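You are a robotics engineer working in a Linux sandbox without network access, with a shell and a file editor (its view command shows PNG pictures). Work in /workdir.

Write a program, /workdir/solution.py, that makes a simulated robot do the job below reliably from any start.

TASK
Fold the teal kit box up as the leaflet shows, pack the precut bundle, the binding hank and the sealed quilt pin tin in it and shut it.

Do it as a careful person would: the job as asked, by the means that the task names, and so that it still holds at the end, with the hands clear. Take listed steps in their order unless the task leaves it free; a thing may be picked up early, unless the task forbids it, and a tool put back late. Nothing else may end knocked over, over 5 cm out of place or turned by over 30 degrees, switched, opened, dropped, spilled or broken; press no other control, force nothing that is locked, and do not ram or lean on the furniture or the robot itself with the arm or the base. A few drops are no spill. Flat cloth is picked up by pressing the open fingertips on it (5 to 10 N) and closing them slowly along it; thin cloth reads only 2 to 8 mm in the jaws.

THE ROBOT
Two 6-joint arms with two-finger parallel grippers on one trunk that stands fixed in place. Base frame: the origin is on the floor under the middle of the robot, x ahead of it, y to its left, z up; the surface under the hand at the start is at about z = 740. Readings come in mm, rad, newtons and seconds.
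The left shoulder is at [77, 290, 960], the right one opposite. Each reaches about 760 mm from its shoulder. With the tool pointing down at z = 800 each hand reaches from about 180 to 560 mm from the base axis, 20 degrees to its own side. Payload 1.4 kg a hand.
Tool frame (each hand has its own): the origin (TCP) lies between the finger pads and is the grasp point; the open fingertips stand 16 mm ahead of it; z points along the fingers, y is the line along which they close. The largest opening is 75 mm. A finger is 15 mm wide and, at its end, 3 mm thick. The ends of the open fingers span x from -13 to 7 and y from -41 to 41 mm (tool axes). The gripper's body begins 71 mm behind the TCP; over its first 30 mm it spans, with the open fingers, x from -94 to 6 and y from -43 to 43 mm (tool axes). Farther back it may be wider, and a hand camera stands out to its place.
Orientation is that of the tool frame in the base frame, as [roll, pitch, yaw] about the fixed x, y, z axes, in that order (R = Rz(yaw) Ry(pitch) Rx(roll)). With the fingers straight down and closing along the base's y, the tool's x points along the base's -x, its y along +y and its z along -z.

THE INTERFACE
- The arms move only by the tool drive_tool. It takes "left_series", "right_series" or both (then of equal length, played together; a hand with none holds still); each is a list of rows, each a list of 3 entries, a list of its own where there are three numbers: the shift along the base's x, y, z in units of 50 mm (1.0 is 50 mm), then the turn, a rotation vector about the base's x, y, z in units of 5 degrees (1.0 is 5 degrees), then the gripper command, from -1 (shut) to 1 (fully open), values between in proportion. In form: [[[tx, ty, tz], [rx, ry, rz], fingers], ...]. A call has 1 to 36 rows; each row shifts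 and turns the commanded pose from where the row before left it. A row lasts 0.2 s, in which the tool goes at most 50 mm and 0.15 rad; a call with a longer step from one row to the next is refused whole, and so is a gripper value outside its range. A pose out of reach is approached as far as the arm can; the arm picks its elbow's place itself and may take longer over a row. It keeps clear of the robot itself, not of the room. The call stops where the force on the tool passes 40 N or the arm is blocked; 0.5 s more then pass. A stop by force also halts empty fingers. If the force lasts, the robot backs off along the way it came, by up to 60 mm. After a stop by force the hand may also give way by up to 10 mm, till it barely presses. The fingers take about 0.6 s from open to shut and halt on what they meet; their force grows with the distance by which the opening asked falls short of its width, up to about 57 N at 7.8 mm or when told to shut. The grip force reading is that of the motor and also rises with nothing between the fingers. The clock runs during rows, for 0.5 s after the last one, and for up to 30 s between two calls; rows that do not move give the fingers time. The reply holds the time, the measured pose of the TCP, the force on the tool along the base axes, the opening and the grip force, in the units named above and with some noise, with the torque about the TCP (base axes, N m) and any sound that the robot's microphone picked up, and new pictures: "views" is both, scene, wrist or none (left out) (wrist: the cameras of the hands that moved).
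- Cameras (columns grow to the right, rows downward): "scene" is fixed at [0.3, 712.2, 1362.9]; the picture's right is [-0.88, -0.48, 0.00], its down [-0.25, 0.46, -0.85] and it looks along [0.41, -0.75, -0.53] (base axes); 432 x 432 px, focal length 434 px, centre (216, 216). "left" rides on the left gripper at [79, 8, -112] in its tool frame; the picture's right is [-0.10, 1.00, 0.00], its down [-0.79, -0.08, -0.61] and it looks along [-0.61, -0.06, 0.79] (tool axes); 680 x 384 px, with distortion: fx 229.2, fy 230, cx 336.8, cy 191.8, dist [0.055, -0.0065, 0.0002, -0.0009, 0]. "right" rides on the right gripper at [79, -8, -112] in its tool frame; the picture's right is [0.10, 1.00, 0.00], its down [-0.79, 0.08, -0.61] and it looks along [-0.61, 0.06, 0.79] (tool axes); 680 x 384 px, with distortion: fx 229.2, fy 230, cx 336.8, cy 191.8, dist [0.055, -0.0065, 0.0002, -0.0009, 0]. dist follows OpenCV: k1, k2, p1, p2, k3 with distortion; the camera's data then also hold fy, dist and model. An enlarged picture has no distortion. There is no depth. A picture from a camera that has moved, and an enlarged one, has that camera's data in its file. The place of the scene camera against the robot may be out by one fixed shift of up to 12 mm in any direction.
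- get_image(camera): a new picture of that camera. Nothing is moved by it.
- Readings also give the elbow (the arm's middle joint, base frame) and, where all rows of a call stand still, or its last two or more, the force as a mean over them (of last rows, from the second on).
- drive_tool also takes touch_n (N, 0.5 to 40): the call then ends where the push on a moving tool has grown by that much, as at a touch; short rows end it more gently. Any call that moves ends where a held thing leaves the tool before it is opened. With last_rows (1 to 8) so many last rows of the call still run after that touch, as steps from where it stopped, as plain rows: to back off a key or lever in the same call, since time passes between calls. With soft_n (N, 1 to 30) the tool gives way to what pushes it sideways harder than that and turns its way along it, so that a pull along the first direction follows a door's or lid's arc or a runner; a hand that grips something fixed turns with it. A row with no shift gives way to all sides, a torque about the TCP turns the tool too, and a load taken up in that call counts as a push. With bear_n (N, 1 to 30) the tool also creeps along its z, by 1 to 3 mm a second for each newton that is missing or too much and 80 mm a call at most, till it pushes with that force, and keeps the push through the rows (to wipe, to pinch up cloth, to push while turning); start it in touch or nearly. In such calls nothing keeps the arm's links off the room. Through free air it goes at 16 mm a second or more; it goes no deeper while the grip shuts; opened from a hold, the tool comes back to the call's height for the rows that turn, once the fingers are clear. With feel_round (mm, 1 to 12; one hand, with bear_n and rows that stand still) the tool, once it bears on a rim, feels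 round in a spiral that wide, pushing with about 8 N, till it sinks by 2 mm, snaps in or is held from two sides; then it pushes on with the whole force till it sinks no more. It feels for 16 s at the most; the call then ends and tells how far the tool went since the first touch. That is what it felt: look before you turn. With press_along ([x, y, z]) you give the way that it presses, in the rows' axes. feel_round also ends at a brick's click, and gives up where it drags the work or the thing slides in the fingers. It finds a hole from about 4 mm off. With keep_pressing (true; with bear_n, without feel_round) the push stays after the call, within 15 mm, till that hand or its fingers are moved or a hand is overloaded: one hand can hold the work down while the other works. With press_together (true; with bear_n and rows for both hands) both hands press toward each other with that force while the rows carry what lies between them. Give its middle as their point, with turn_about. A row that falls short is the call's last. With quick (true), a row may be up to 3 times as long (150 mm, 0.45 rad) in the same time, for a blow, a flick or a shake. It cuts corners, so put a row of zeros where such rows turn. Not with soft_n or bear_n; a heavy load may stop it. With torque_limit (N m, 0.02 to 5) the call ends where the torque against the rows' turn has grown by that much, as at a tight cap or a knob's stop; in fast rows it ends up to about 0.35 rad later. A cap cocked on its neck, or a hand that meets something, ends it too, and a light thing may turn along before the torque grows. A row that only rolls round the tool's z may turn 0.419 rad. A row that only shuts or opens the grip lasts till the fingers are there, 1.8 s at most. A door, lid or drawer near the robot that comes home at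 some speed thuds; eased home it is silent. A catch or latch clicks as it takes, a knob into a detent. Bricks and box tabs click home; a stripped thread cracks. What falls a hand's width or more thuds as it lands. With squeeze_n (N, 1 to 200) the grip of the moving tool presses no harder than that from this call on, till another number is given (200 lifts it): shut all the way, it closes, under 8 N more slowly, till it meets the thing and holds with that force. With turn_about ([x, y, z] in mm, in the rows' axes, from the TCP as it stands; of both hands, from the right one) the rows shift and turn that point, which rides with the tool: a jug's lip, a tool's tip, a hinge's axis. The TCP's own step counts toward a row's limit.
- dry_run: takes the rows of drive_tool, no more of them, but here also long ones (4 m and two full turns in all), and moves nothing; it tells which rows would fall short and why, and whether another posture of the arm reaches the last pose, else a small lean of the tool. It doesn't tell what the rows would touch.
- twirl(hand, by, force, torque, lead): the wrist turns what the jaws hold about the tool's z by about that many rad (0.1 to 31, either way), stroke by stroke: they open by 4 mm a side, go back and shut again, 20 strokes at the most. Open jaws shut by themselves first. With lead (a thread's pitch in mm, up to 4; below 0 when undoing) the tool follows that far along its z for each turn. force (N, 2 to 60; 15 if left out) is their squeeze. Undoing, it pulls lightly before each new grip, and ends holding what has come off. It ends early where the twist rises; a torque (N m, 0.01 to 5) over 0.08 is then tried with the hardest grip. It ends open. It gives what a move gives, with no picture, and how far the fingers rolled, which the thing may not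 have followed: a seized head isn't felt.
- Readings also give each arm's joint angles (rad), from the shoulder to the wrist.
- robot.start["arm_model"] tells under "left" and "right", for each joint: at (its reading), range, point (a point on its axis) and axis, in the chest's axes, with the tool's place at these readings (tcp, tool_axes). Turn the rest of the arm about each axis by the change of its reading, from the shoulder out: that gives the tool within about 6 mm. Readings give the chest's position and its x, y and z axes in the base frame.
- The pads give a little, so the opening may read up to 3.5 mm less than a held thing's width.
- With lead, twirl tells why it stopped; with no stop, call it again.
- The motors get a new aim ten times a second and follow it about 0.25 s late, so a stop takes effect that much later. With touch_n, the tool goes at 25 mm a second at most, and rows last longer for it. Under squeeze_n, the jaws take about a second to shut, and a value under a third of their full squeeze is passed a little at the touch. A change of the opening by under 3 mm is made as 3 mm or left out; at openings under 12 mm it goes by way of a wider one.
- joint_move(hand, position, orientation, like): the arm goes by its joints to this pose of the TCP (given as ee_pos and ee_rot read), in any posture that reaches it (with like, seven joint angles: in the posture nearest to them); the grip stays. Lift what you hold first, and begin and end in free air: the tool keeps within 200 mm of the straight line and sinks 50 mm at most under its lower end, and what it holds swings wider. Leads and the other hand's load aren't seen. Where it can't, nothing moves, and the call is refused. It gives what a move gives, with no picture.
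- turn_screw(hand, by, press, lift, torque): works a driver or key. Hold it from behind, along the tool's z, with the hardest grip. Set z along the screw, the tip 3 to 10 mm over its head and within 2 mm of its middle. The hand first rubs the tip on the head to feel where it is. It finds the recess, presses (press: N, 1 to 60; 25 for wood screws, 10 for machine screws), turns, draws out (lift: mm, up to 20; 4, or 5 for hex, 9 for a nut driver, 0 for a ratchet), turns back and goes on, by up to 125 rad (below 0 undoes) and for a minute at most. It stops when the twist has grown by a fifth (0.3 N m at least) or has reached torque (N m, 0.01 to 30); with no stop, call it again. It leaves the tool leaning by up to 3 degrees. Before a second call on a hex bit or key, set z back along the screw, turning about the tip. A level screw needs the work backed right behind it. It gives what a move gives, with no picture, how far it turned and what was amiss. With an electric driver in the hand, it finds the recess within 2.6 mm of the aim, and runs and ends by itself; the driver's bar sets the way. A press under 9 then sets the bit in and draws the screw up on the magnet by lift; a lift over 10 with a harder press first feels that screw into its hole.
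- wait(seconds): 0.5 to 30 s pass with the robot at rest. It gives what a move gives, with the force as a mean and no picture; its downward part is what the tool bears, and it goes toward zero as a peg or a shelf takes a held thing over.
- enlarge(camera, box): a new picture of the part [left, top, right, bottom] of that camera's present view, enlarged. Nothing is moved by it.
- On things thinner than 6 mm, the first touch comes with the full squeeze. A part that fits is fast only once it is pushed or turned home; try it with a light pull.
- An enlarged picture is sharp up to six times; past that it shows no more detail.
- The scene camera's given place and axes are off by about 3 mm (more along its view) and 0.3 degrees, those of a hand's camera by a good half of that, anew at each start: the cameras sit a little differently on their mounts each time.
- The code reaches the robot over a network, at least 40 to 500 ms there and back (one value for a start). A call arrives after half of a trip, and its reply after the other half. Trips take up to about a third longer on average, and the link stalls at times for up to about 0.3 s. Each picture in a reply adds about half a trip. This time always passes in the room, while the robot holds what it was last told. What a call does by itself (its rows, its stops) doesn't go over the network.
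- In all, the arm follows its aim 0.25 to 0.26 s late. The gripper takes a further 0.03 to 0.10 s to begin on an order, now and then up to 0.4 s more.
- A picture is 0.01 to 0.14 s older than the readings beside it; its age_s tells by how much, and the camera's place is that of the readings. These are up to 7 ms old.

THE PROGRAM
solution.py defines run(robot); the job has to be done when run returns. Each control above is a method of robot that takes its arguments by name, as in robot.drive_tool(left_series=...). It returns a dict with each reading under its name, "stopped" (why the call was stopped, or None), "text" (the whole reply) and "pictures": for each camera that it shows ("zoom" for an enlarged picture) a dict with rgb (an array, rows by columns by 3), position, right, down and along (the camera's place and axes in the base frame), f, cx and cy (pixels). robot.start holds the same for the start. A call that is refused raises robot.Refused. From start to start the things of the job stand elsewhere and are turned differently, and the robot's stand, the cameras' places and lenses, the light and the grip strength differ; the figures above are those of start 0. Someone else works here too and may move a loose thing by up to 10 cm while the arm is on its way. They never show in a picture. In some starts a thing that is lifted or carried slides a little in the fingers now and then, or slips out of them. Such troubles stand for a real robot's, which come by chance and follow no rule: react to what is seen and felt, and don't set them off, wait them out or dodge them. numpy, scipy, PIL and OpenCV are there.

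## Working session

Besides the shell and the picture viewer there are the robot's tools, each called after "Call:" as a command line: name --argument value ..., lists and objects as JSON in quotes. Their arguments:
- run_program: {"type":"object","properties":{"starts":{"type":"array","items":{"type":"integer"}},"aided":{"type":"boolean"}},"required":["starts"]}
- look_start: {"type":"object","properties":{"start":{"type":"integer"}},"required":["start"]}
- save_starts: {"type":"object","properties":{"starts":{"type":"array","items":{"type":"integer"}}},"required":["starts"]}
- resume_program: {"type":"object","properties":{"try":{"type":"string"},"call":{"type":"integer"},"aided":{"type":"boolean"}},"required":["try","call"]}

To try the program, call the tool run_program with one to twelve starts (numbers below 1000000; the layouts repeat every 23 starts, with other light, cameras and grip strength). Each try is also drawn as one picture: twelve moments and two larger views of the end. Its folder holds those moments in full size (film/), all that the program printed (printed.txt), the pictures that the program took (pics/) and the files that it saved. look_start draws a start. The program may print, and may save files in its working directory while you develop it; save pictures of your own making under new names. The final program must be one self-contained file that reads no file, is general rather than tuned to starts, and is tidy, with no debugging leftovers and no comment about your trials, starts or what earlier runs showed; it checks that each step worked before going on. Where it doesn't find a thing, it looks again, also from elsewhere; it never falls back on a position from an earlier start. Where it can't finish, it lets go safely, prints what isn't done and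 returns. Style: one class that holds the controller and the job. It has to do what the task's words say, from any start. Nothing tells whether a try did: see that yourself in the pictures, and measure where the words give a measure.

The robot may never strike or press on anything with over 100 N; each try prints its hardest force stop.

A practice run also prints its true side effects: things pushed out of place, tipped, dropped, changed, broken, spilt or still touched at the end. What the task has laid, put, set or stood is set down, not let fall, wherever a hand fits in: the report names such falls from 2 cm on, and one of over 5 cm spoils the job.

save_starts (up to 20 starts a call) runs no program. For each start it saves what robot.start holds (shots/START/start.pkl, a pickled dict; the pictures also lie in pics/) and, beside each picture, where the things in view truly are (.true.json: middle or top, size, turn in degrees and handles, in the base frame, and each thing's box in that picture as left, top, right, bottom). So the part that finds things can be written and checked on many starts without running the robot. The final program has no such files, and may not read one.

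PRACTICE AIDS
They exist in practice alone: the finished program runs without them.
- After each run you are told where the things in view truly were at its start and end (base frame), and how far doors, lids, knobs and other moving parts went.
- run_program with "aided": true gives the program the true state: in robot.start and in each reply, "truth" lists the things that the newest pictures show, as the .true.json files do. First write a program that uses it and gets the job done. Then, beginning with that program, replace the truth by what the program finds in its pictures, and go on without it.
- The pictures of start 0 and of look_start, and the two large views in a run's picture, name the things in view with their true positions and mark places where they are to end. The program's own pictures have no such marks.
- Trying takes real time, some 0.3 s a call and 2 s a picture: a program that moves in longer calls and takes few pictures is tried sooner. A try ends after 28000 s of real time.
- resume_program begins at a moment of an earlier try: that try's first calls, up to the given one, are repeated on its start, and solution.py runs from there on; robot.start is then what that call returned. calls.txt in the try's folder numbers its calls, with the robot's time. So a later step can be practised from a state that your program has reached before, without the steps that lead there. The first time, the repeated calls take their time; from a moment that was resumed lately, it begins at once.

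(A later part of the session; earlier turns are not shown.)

```bash
cd /workdir && wc -l src/*.py
```

```text
   143 src/a_head.py
   382 src/b_arm.py
   293 src/c_see.py
    33 src/chain.py
   276 src/d_fold.py
   123 src/d_shut.py
    73 src/dev.py
     3 src/e1.py
     2 src/e2.py
   100 src/geo.py
   105 src/lib0.py
   145 src/lib1.py
    35 src/model0.py
    41 src/opt.py
  1754 total
```

```bash
cd /workdir && cat src/a_head.py src/b_arm.py
```

```text
"""Folds the teal kit box, packs the bundle, the hank and the tin in it and shuts it.

Lengths are in mm and forces in N. The box frame lies on the table under the middle of the base panel,
with x along the width of the box (to the right, seen from its front) and y toward the lid.
"""
from collections import namedtuple
from contextlib import suppress

import cv2
import numpy as np
from scipy.ndimage import minimum_filter1d
from scipy.optimize import least_squares
from scipy.spatial.transform import Rotation

TABLE = 740.0
UP = np.array([0.0, 0.0, 1.0])
SIDE = {'left': 1, 'right': -1}
OTHER = {'left': 'right', 'right': 'left'}
TIP = np.array([0.0, 0.0, 16.0])
DOWN = np.diag([-1.0, 1.0, -1.0])
LIMITS = np.array([[-2.583, 3.019], [-1.535, 2.059], [0.65, 3.054], [-1.535, 1.535], [0.035, 3.106], [-2.059, 2.059]])
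JOINT_STIFFNESS = np.array([80, 80, 80, 10, 10, 10]) * 1000.0
JOINT_LAG = np.array([0.009, 0.023, 0.015, 0.010, 0.015, 0.013])
BACKLASH = np.array([0.003, 0.001, 0.0, 0.0, 0.002, 0.002])
BIAS_DOUBT = np.repeat([0.06, 12, 0.012, 1.5, 0.003], [6, 3, 1, 3, 3])  # joint zeros, shift, scale, camera place and turn
LEVER = np.array([450, 450, 350, 260, 200, 130])  # roughly how far a hand moves for a radian of each joint
MOST_WIND = 0.155  # rad between a joint and its command; with more the arm counts as blocked
CREASE_STIFFNESS = 0.025  # N mm per degree and per mm of crease

Aim = namedtuple('Aim', 'tip axes gap force')
Panel = namedtuple('Panel', 'parent hinge axis outline')
View = namedtuple('View', 'camera rgb teal hidden place axes focal centre')


class Setback(Exception):
    """A step did not go as planned."""


class Slip(Setback):
    """A move ended early because something that was between the fingers has left them."""


def vec(*values):
    return np.array(values, float)


def unit(v):
    return np.asarray(v, float) / np.linalg.norm(v)


def turn(axis, angle):
    """Rotation matrices about x (0), y (1) or z (2); the angle may be an array."""
    c, s = np.cos(angle), np.sin(angle)
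    i, j = (axis + 1) % 3, (axis + 2) % 3
    out = np.zeros(np.shape(angle) + (3, 3))
    out[..., axis, axis] = 1
    out[..., i, i] = out[..., j, j] = c
    out[..., j, i], out[..., i, j] = s, -s
    return out


def spin(rotation_vector):
    return Rotation.from_rotvec(rotation_vector).as_matrix()


def twist(axes, reference):
    """The rotation vector that takes reference to axes."""
    return Rotation.from_matrix(axes @ np.swapaxes(reference, -1, -2)).as_rotvec()


def wrap(degrees, period=360):
    return (degrees + period / 2) % period - period / 2


def leaning(heading, lean, roll=0):
    """Tool axes: the fingers point toward heading, lean degrees off plumb; at roll 0 the camera trails."""
    return turn(2, np.radians(heading)) @ turn(1, -np.radians(lean)) @ turn(2, np.radians(roll)) @ DOWN


def sided(side, point, axes):
    """A point and tool axes that are given for the left half of the box, mirrored for the right half."""
    s = SIDE[side]
    return vec(s, 1, 1) * point, np.diag([s, 1, 1]) @ axes @ np.diag([1, s, 1])


def die_cut():
    """The panels of the blank, each with its crease and its outline (anticlockwise) as it lies flat."""
    def both(half):
        return np.array(half + [(-x, y) for x, y in half[::-1]])

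    def flipped(outline, sx, sy=1):
        return (np.array(outline) * (sx, sy))[::sx * sy]

    ear = [(95, 61.8), (145.3, 61.8), (149.3, 66.2), (149.3, 99), (124.3, 112.7), (95, 114.7)]
    wing = [(87, 119.5), (97.5, 121.7), (107.5, 129), (120.5, 145), (135.7, 167.5), (135.7, 207), (87, 224)]
    outer = [(98.2, -59), (104, -60.3), (156.4, -60.3), (156.4, 60.3), (104, 60.3), (98.2, 59)]
    top = [(156.4, -56), (163.1, -56), (163.1, 56), (156.4, 56)]
    inner = [(163.1, -56), (219, -53.3), (219, 53.3), (163.1, 56)]
    panels = {
        'base': Panel(None, None, None, both([(98.2, -59), (98.2, 59)])),
        'front': Panel('base', (0, -59), (-1, 0),
                       both([(4, -107.3), (8.6, -110.6), (10.5, -116.5), (95.5, -116.5), (95.5, -59)])),
        'back': Panel('base', (0, 59), (1, 0), both([(95.3, 59), (95.3, 117.2)])),
        'lid': Panel('back', (0, 117.2), (1, 0), both([(87.3, 117.2), (87.3, 231.7)])),
        'tuck': Panel('lid', (0, 231.7), (1, 0),
                      both([(82.5, 231.7), (82.5, 261), (80.8, 269.4), (76, 276.6), (69, 281.3), (60.5, 283)]))}
    for side, sx in (('left', -1), ('right', 1)):
        for name, parent, x, outline, sy in (
                ('front ear', 'front', 95, ear, -1), ('back ear', 'back', 95, ear, 1), ('wing', 'lid', 87, wing, 1),
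                ('outer', 'base', 98.2, outer, 1), ('top', f'{side} outer', 156.4, top, 1),
                ('inner', f'{side} top', 163.1, inner, 1)):
            panels[f'{side} {name}'] = Panel(parent, (sx * x, 0), (0, -sx), flipped(outline, sx, sy))
    return panels


def rim_points(step=5):
    """Points along the outline of every panel: the panel's number, x, y and the outward normal."""
    rows = []
    for number, panel in enumerate(PANELS.values()):
        for a, b in zip(panel.outline, np.roll(panel.outline, -1, 0)):
            count, way = max(1, round(np.linalg.norm(b - a) / step)), unit(b - a)
            rows += [(number, *(a + (b - a) * (i + 0.5) / count), way[1], -way[0]) for i in range(count)]
    return np.array(rows)


def project(view, points):
    """Pixels and depths of points."""
    local = (points - view.place) @ view.axes
    return view.centre + view.focal * local[..., :2] / np.maximum(local[..., 2:], 1), local[..., 2]


def sample(image, pixels, outside=0):
    pixels = np.clip(pixels, -9, 9000).astype(np.float32).reshape(len(pixels), -1, 2)
    return cv2.remap(image, pixels, None, cv2.INTER_LINEAR, borderValue=outside).squeeze()


def nudged(view, change):
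    """A view whose camera is shifted and then turned about its own place."""
    return view._replace(place=view.place + change[:3], axes=spin(change[3:]) @ view.axes)


PANELS = die_cut()
RIM = rim_points()


class KitBoxPacker:
    def __init__(self, robot):
        self.robot = robot
        self.reading = robot.start
        self.lead = {hand: np.zeros(6) for hand in SIDE}
        self.command = {hand: self.joints(hand) for hand in SIDE}
        self.target = {hand: self.joints(hand) for hand in SIDE}
        self.gap = {hand: self.reading[hand + '_gripper_width'] for hand in SIDE}
        self.force = {hand: np.zeros(3) for hand in SIDE}
        self.lag = {hand: np.array([-JOINT_LAG, JOINT_LAG]) for hand in SIDE}
        self.bias = {hand: np.zeros(len(BIAS_DOUBT)) for hand in SIDE}
        self.mounts = {hand: self.mount(hand) for hand in SIDE}
        self.adrift, self.gripping = set(), set()
        self.clicks = 0
        self.box = None
        self.table_edge = None
        self.fold = {name: 0.0 for name in PANELS if name != 'base'}
        self.random = np.random.default_rng(0)

    # ---------------------------------------------------------------- kinematics

    @staticmethod
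    def chain(hand, q):
        """Joint places, joint axes, TCP and tool axes of the nominal arm; q may be a stack."""
        s = SIDE[hand]
        q = np.moveaxis(np.asarray(q), -1, 0)
        frame = turn(2, -s * q[0])
        place = vec(60, 300 * s, 960) + 0 * frame[..., 0]
        places, axes = [place], [-s * frame[..., 2]]
        for link, axis, sign, angle in (((20, 0, 0), 1, 1, q[1] - np.pi / 2), ((264, 0, 0), 1, 1, q[2] - np.pi / 2),
                                        ((60, 0, -245), 1, 1, q[3]), ((0, 0, -74), 0, s, q[4] - np.pi / 2),
                                        ((0, 0, 0), 2, s, q[5])):
            place = place + frame @ link
            places.append(place)
            axes.append(sign * frame[..., axis])
            frame = frame @ turn(axis, sign * angle)
        return np.stack(places, -2), np.stack(axes, -2), place + frame @ (-44.1, 0, -166.3), frame @ DOWN

    def forward(self, hand, q, bias=None):
        """Where the fingertips truly are at these joint readings, and the tool axes."""
        bias = self.bias[hand] if bias is None else bias
        _, _, tcp, axes = self.chain(hand, q + bias[:6])
        return tcp + bias[6:9] + bias[9] * (tcp - (400, 0, 800)) + axes @ TIP, axes

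    def inverse(self, hand, tip, axes):
        """The joint readings for a fingertip pose, or None where the arm does not reach it."""
        s, bias = SIDE[hand], self.bias[hand]
        tcp = tip - axes @ TIP - bias[6:9]
        wrist = tcp - bias[9] * (tcp - (400, 0, 800)) - axes @ (44.1, 0, 166.3) - (60, 300 * s, 960)
        heading = np.arctan2(wrist[1], wrist[0])
        m = turn(2, -heading) @ axes @ DOWN
        pitch = np.arctan2(m[0, 2], m[2, 2])
        out, up = np.hypot(*wrist[:2]) - 20 + 74 * np.sin(pitch), wrist[2] + 74 * np.cos(pitch)
        upper, fore = 264, np.hypot(60, 245)
        bend = (out ** 2 + up ** 2 - upper ** 2 - fore ** 2) / (2 * upper * fore)
        if abs(bend) > 0.995:
            return None
        bend = np.arccos(bend)
        shoulder = np.pi / 2 - np.arctan2(up, out) - np.arctan2(fore * np.sin(bend), upper + fore * np.cos(bend))
        elbow = np.pi / 2 + bend - np.arctan2(245, 60)
        q = vec(-s * heading, shoulder, elbow, pitch - shoulder - elbow + np.pi,
                np.pi / 2 - s * np.arcsin(np.clip(m[1, 2], -1, 1)), s * np.arctan2(m[1, 0], m[1, 1])) - bias[:6]
        return q if self.joint_room(q) > 0.03 else None

    @staticmethod
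    def joint_room(q):
        return -1 if q is None else min((q - LIMITS[:, 0]).min(), (LIMITS[:, 1] - q).min())

    def reach(self, hand, aim):
        q = self.inverse(hand, aim.tip, aim.axes)
        if q is None:
            raise Setback(f'the {hand} hand does not reach {aim.tip.round()}')
        return q

    def jacobian(self, hand, q):
        places, axes, tcp, tool = self.chain(hand, q + self.bias[hand][:6])
        return np.cross(axes, tcp + tool @ TIP - places)

    def compliance(self, hand):
        """How far the fingertips give way, in mm per N."""
        jacobian = self.jacobian(hand, self.target[hand])
        return jacobian.T @ (jacobian / JOINT_STIFFNESS[:, None])

    def joints(self, hand):
        return np.delete(np.array(self.reading[hand + '_joint angles'], float), 2) - BACKLASH * np.sign(self.lead[hand])

    def tip(self, hand):
        return self.forward(hand, self.joints(hand))[0]

    def aimed(self, hand, shift=0.0, **changes):
        """The present aim of a hand, shifted or otherwise changed."""
        tip, axes = self.forward(hand, self.target[hand])
        return Aim(tip + shift, axes, self.gap[hand], self.force[hand])._replace(**changes)

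    # ---------------------------------------------------------------- motion

    def call(self, tool, **arguments):
        reply = getattr(self.robot, tool)(**arguments)
        if 'left_joint angles' in reply:
            self.reading = reply
        self.clicks += reply['text'].count('click')
        return reply

    def motor_aims(self, hand, path, free):
        """Joint commands for a path of (joints, gap, force), leading by the joints' friction and by the force."""
        def loaded(q, force):
            wind = self.jacobian(hand, q) @ force / JOINT_STIFFNESS
            return q + wind / max(1, (np.abs(wind) / (MOST_WIND - JOINT_LAG)).max())

        start = self.joints(hand) if free else loaded(self.target[hand], self.force[hand])
        wanted = np.array([start] + [loaded(q, force) for q, _, force in path])
        commands, heading = wanted[1:].copy(), np.zeros(6, int)
        if free:
            self.lead[hand] = np.clip(self.command[hand] - start, *self.lag[hand])
        for j in range(6):
            way = np.sign(np.diff(wanted[:, j]))
            cuts = [0] + [i for i in range(1, len(way)) if way[i] != way[i - 1]] + [len(way)]
            for a, b in zip(cuts, cuts[1:]):
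                run = wanted[b, j] - wanted[a, j]
                if abs(run) > (0.0015 if j < 3 else 0.003):
                    heading[j] = np.sign(run)
                    self.lead[hand][j] = self.lag[hand][int(run > 0), j]
                commands[a:b, j] += self.lead[hand][j]
        return np.clip(commands, LIMITS[:, 0] + 0.005, LIMITS[:, 1] - 0.005), heading

    def play(self, paths, free=False, **options):
        """Drives paths of (joints, gap, force) of equal length; free moves also teach the joints' friction."""
        plans = {hand: self.motor_aims(hand, path, free) for hand, path in paths.items()}
        rows, states = {hand: [] for hand in paths}, {hand: [] for hand in paths}
        now = {hand: self.command[hand] for hand in paths}
        for i in range(len(next(iter(paths.values())))):
            ends = {hand: self.chain(hand, np.array([now[hand], plans[hand][0][i]]))[2:] for hand in paths}
            parts = 1 + int(max(max(np.linalg.norm(p[1] - p[0]) / 45, np.linalg.norm(twist(r[1], r[0])) / 0.135)
                                for p, r in ends.values()))
            for hand, path in paths.items():
                steps = np.linspace(now[hand], plans[hand][0][i], parts + 1)
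                _, _, tcp, axes = self.chain(hand, steps)
                for k in range(parts):
                    rows[hand].append([((tcp[k + 1] - tcp[k]) / 50).tolist(),
                                       (np.degrees(twist(axes[k + 1], axes[k])) / 5).tolist(),
                                       float(np.clip(path[i][1] / 37.5 - 1, -1, 1))])
                    states[hand].append((steps[k + 1], *path[i]))
                now[hand] = steps[-1]
        count = len(next(iter(rows.values())))
        for a in range(0, count, 36):
            reply = self.call('drive_tool', **{f'{hand}_series': rows[hand][a:a + 36] for hand in rows}, **options)
            for hand in rows:
                self.command[hand], self.target[hand], self.gap[hand], self.force[hand] = states[hand][:a + 36][-1]
            if reply['stopped'] or 'out of reach' in reply['text']:
                self.resume_after_stop(rows, bool(reply['stopped']))
                reason = reply['stopped'] or 'out of reach'
                raise (Slip if 'left the tool' in reason else Setback)(f'a move was cut short ({reason})')
        if free:
            for hand, (_, heading) in plans.items():
                trail = self.command[hand] - self.joints(hand)
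                for j in np.flatnonzero(heading):
                    lag = self.lag[hand][(heading[j] + 1) // 2]
                    lag[j] += 0.5 * np.clip(trail[j] - lag[j], -0.012, 0.012)

    def resume_after_stop(self, moved, both):
        """A stop resets the commands of both hands, so a hand that was only pressing has to press anew."""
        pressing = {hand: self.aimed(hand) for hand in SIDE if both and hand not in moved and self.force[hand].any()}
        for hand in SIDE if both else moved:
            self.force[hand], self.lead[hand] = np.zeros(3), np.zeros(6)
            self.command[hand], self.target[hand] = self.joints(hand), self.joints(hand)
            self.adrift.add(hand)
        if pressing:
            self.move(**pressing)

    def move(self, speed=80, free=False, **ways):
        """Straight moves through the aims given for either hand or both; other arguments go to drive_tool."""
        options = {key: ways.pop(key) for key in list(ways) if key not in SIDE}
        ways = {hand: [self.aimed(hand)] + (way if isinstance(way, list) else [way]) for hand, way in ways.items()}
        paths = {hand: [] for hand in ways}
        for k in range(len(next(iter(ways.values()))) - 1):
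            legs = {hand: (way[k], way[k + 1], twist(way[k + 1].axes, way[k].axes)) for hand, way in ways.items()}
            count = 1 + int(max(max(np.linalg.norm(b.tip - a.tip) / (0.2 * speed), np.linalg.norm(swing) / 0.1,
                                    np.linalg.norm(b.force - a.force) / 4, abs(b.gap - a.gap) / 8) for a, b, swing in legs.values()))
            for hand, (a, b, swing) in legs.items():
                for t in np.arange(1, count + 1) / count:
                    q = self.reach(hand, a._replace(tip=a.tip + t * (b.tip - a.tip), axes=spin(t * swing) @ a.axes))
                    paths[hand].append((q, a.gap + t * (b.gap - a.gap), a.force + t * (b.force - a.force)))
        self.play(paths, free, **options)

    def grip(self, hand, gap, squeeze=20):
        """Opens or shuts the fingers on the spot and gives the opening that they come to."""
        row = [[0, 0, 0], [0, 0, 0], gap / 37.5 - 1]
        self.gap[hand] = gap
        (self.gripping.discard if gap else self.gripping.add)(hand)
        return self.call('drive_tool', **{f'{hand}_series': [row, row]}, squeeze_n=squeeze)[hand + '_gripper_width']

    def settle(self, hand, within=1.2):
        """Takes out what is left of the lag of a hand that is in free air."""
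        for _ in range(2):
            if np.linalg.norm(self.tip(hand) - self.aimed(hand).tip) > within:
                self.move(free=True, **{hand: self.aimed(hand)})

    def push_along(self, hand, stations, most=6.0, speed=60, within=2.5):
        """Follows aims that each carry an expected force, and adds to it where the hand falls behind."""
        extra, offset = 0.0, np.zeros(3)
        for aim in stations + stations[-1:] * 3:
            way = unit(aim.force)
            with suppress(Slip):
                self.move(speed, **{hand: aim._replace(tip=aim.tip + offset, force=aim.force + extra * way)})
            error, give = aim.tip - self.tip(hand), self.compliance(hand) @ way
            self.trace(hand, aim, extra, offset)
            if aim is stations[-1] and abs(error @ way) < within:
                break
            more = error @ way / (way @ give)
            extra = np.clip(extra + 0.8 * more, -0.9 * np.linalg.norm(aim.force), most)
            offset = np.clip(offset + 0.6 * (error - more * give), -10, 10)

    # ---------------------------------------------------------------- the box and the room

    def box_frame(self, box=None):
        x, y, yaw = self.box if box is None else box
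        return vec(x, y, TABLE), turn(2, np.radians(yaw))

    def panel_frames(self, folds=None):
        """For each panel the rotation and shift that take its flat outline to its place in the box frame."""
        angles, frames = self.fold | (folds or {}), {'base': (np.eye(3), np.zeros(3))}
        for name, panel in list(PANELS.items())[1:]:
            about = int(panel.axis[0] == 0)
            swing, hinge = turn(about, panel.axis[about] * np.radians(angles[name])), vec(*panel.hinge, 1.5)
            axes, shift = frames[panel.parent]
            frames[name] = axes @ swing, axes @ (hinge - swing @ hinge) + shift
        return frames

    def on_panel(self, name, point, folds=None):
        """A point of the flat blank, and the inner face's normal there, in the box frame."""
        axes, shift = self.panel_frames(folds)[name]
        return axes @ point + shift, axes[:, 2]

    def aim(self, point, axes, gap=0.0, force=(0, 0, 0)):
        """An aim given in the box frame."""
        origin, frame = self.box_frame()
        return Aim(origin + frame @ point, frame @ axes, gap, frame @ np.array(force, float))

    def in_box(self, point):
        origin, frame = self.box_frame()
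        return (point - origin) @ frame

    def spheres(self, hand, q, gap):
        """Spheres that cover a hand and its arm, for a stack of joint readings: centres and radii."""
        cover = [(x, y, -91, 22) for x in (-82, -48, -15) for y in (-25, 0, 25)]
        cover += [(-44, 0, -125, 32), (-44, 0, -160, 32), (-44, 0, -195, 34), (79, 0, -128, 23)]
        cover += [(x, 0, -135, 14) for x in (0, 25, 50)]
        for x, z, radius in ((0, -4, 5), (-4, -15, 9), (-2, -30, 8), (-20, -28, 8), (-2, -46, 10), (-22, -46, 12),
                             (-42, -46, 8), (-3, -63, 12), (-30, -64, 12), (-58, -62, 10), (-78, -66, 8), (-96, -70, 8)):
            cover += [(x, s * (gap / 2 + radius / 2), z, radius) for s in (1, -1)]
        cover = np.array(cover, float)
        tip, axes = self.forward(hand, q)
        places, joint_axes = self.chain(hand, q + self.bias[hand][:6])[:2]
        motor = places[:, 4] + 68 * SIDE[hand] * joint_axes[:, 4]
        forearm = places[:, 3] - places[:, 2]
        elbow = places[:, 2] + 0.05 * forearm - 0.2 * np.cross(joint_axes[:, 2], forearm)
        along = np.linspace(0, 1, 7)[:, None]
        links = [a[:, None] * (1 - part) + b[:, None] * part for a, b, part in (
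            (places[:, 1], places[:, 2], along), (elbow, places[:, 3], along),
            (places[:, 3], places[:, 4], along[::3]), (places[:, 3], motor, along[2::2]))]
        return (np.concatenate([tip[:, None] + cover[:, :3] @ np.swapaxes(axes, 1, 2)] + links, 1),
                np.r_[cover[:, 3], np.repeat([44, 38, 35, 40], [7, 7, 3, 3])])

    def clearances(self, hand, q, gap):
        """For a stack of joint readings, each sphere's room to the box, to the furniture and to the other arm."""
        centres, radii = self.spheres(hand, q, gap)
        x, y, z = np.moveaxis(centres, -1, 0)
        stand = np.maximum((self.table_edge or 225) + 465 - x, z - 1100)
        pole = np.hypot(x, y) - 90
        platform = np.maximum(x - 190, z - 880)
        furniture = np.minimum.reduce([z - TABLE - 18, stand, pole, np.where(radii == 44, 99, platform)])
        card = np.full(x.shape, 200.0)
        if self.box is not None:
            local = self.in_box(centres)
            for name, (axes, shift) in self.panel_frames().items():
                outline = PANELS[name].outline
                flat = (local - shift) @ axes
                beyond = np.maximum(np.maximum(vec(*outline.min(0), 0) - flat, flat - vec(*outline.max(0), 3)), 0)
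                card = np.minimum(card, np.linalg.norm(beyond, axis=-1))
        other, sizes = self.spheres(OTHER[hand], self.target[OTHER[hand]][None], self.gap[OTHER[hand]])
        squares = (centres ** 2).sum(-1)[..., None] + (other[0] ** 2).sum(-1) - 2 * centres @ other[0].T
        arm = (np.sqrt(np.maximum(squares, 0)) - sizes).min(-1) - 22
        return np.stack([card, furniture, arm], 1) - radii

    def way_out(self, hand, q, gap):
        """Small steps that lead from a posture into free air."""
        steps = [q]
        while len(steps) < 30 and (self.clearances(hand, steps[-1][None], gap).min(2) < (34, 24, 24)).any():
            tries = steps[-1:]
            for size in (1, 0.3):
                tries = tries[0] - steps[-1] + size * 5 * self.random.normal(size=(70, 6)) / LEVER
                tries = steps[-1] + tries * 12 / np.linalg.norm(tries * LEVER, axis=1)[:, None]
                tries = np.clip(tries, LIMITS[:, 0] + 0.04, LIMITS[:, 1] - 0.04)
                tries = tries[np.argsort(np.exp(-self.clearances(hand, tries, gap) / 7).sum((1, 2)))]
            steps.append(tries[0])
        return steps

    def route(self, hand, goal, gap):
        """A short joint path to the goal that keeps clear of everything."""
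        def sampled(corners, step):
            return np.concatenate([np.linspace(a, b, 2 + int(np.linalg.norm((b - a) * LEVER) / step))[1:]
                                   for a, b in zip(corners, corners[1:])])

        def is_clear(*corners):
            ends = [(q, self.clearances(hand, q[None], gap).min(2) - 1) for q in (corners[0], corners[-1])]
            for step in (70, 14):
                q = sampled(corners, step)
                needs = [room + 0.15 * np.linalg.norm((q - end) * LEVER, axis=1)[:, None] for end, room in ends]
                if (self.clearances(hand, q, gap).min(2) < np.minimum(np.minimum(*needs), (24, 14, 14))).any():
                    return False
            return True

        def paced(*corners):
            q = sampled(corners, 6)
            room = minimum_filter1d(self.clearances(hand, q, gap)[:, 0].min(1), 15)
            rows = np.cumsum(np.linalg.norm(np.diff(q, axis=0, prepend=[corners[0]]) * LEVER, axis=1) / np.clip(0.6 * room, 11, 42))
            return q[np.searchsorted(rows, np.linspace(0, rows[-1], 2 + int(rows[-1]))[1:])]

        if is_clear(self.target[hand], goal):
            return paced(self.target[hand], goal)
        out, back = self.way_out(hand, self.target[hand], gap), self.way_out(hand, goal, gap)[::-1]
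        places = self.random.uniform((240, -50, 830), (520, 400, 1040), (200, 3)) * (1, SIDE[hand], 1)
        stops = [self.inverse(hand, place, self.natural(hand, place, *self.random.uniform((0, -90), (55, 90)))) for place in places]
        stops = [q for q in stops if q is not None]
        detours = [[]] + [[q] for q in stops] + [[a, b] for a in stops[:25] for b in stops[25:50]]
        detours.sort(key=lambda via: np.linalg.norm(np.diff([out[-1], *via, back[0]], axis=0) * LEVER, axis=1).sum())
        for via in detours:
            if is_clear(out[-1], *via, back[0]):
                return paced(*out, *via, *back)
        raise Setback(f'no clear way for the {hand} hand')

    def travel(self, hand, aim):
        """Goes to an aim in free air round whatever is in the way."""
        goal, other = self.reach(hand, aim), OTHER[hand]
        if self.clearances(hand, goal[None], aim.gap)[0, 2].min() < 0 and not (self.force[other].any() or other in self.gripping):
            self.park(other)
        path = self.route(hand, goal, max(aim.gap, self.gap[hand]))
        self.play({hand: [(q, aim.gap, np.zeros(3)) for q in [*path, path[-1], path[-1]]]}, free=True)
        if (np.abs(self.command[hand] - self.joints(hand)) > JOINT_LAG + 0.015).any() or hand in self.adrift:
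            self.log('resync', hand, (self.command[hand] - self.joints(hand)) * 1000)
            self.resume_exactly(hand)
            self.log('      ', hand, (self.command[hand] - self.joints(hand)) * 1000)

    def resume_exactly(self, hand):
        """Rows are relative, so stops leave the robot's own command a little off; this sets it anew, in free air."""
        _, _, tcp, axes = self.chain(hand, self.command[hand])
        with suppress(self.robot.Refused):
            self.call('joint_move', hand=hand, position=tcp.tolist(), like=np.insert(self.command[hand], 2, 0).tolist(),
                      orientation=Rotation.from_matrix(axes).as_euler('xyz').tolist())
            self.adrift.discard(hand)

    @staticmethod
    def natural(hand, point, lean, roll=0):
        """Tool axes that point away from the hand's own shoulder."""
        return leaning(np.degrees(np.arctan2(point[1] - 300 * SIDE[hand], point[0] - 60)), lean, roll)

    def steep(self, hand, point, least=0, roll=0):
        """Tool axes that are about as upright as the reach allows."""
        far = np.hypot(point[0] - 60, point[1] - 300 * SIDE[hand])
        return self.natural(hand, point, max(least, np.interp(far, (330, 480, 600, 700), (0, 16, 38, 60))), roll)

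    def park(self, hand):
        """Takes a hand to its own side, from where its camera overlooks the table."""
        self.travel(hand, Aim(vec(330, 300 * SIDE[hand], 920), leaning(-50 * SIDE[hand], 0), 0.0, np.zeros(3)))

    def approach(self, hand, aim, way=25.0):
        """Comes to an aim in free air along the fingers."""
        aim = aim._replace(force=np.zeros(3))
        self.travel(hand, aim._replace(tip=aim.tip - way * aim.axes[:, 2]))
        self.move(50, free=True, **{hand: aim})
        self.settle(hand)

    def back_out(self, hand, way=35.0):
        self.withdraw(hand, -way * self.aimed(hand).axes[:, 2] @ self.box_frame()[1])

    def withdraw(self, hand, shift, **changes):
        """Lets the force go and moves off by a shift in the box frame."""
        here = self.tip(hand) - self.aimed(hand).tip
        slack = dict(force=np.zeros(3), **changes)
        self.move(**{hand: [self.aimed(hand, here, **slack), self.aimed(hand, here + self.box_frame()[1] @ shift, **slack)]})
```

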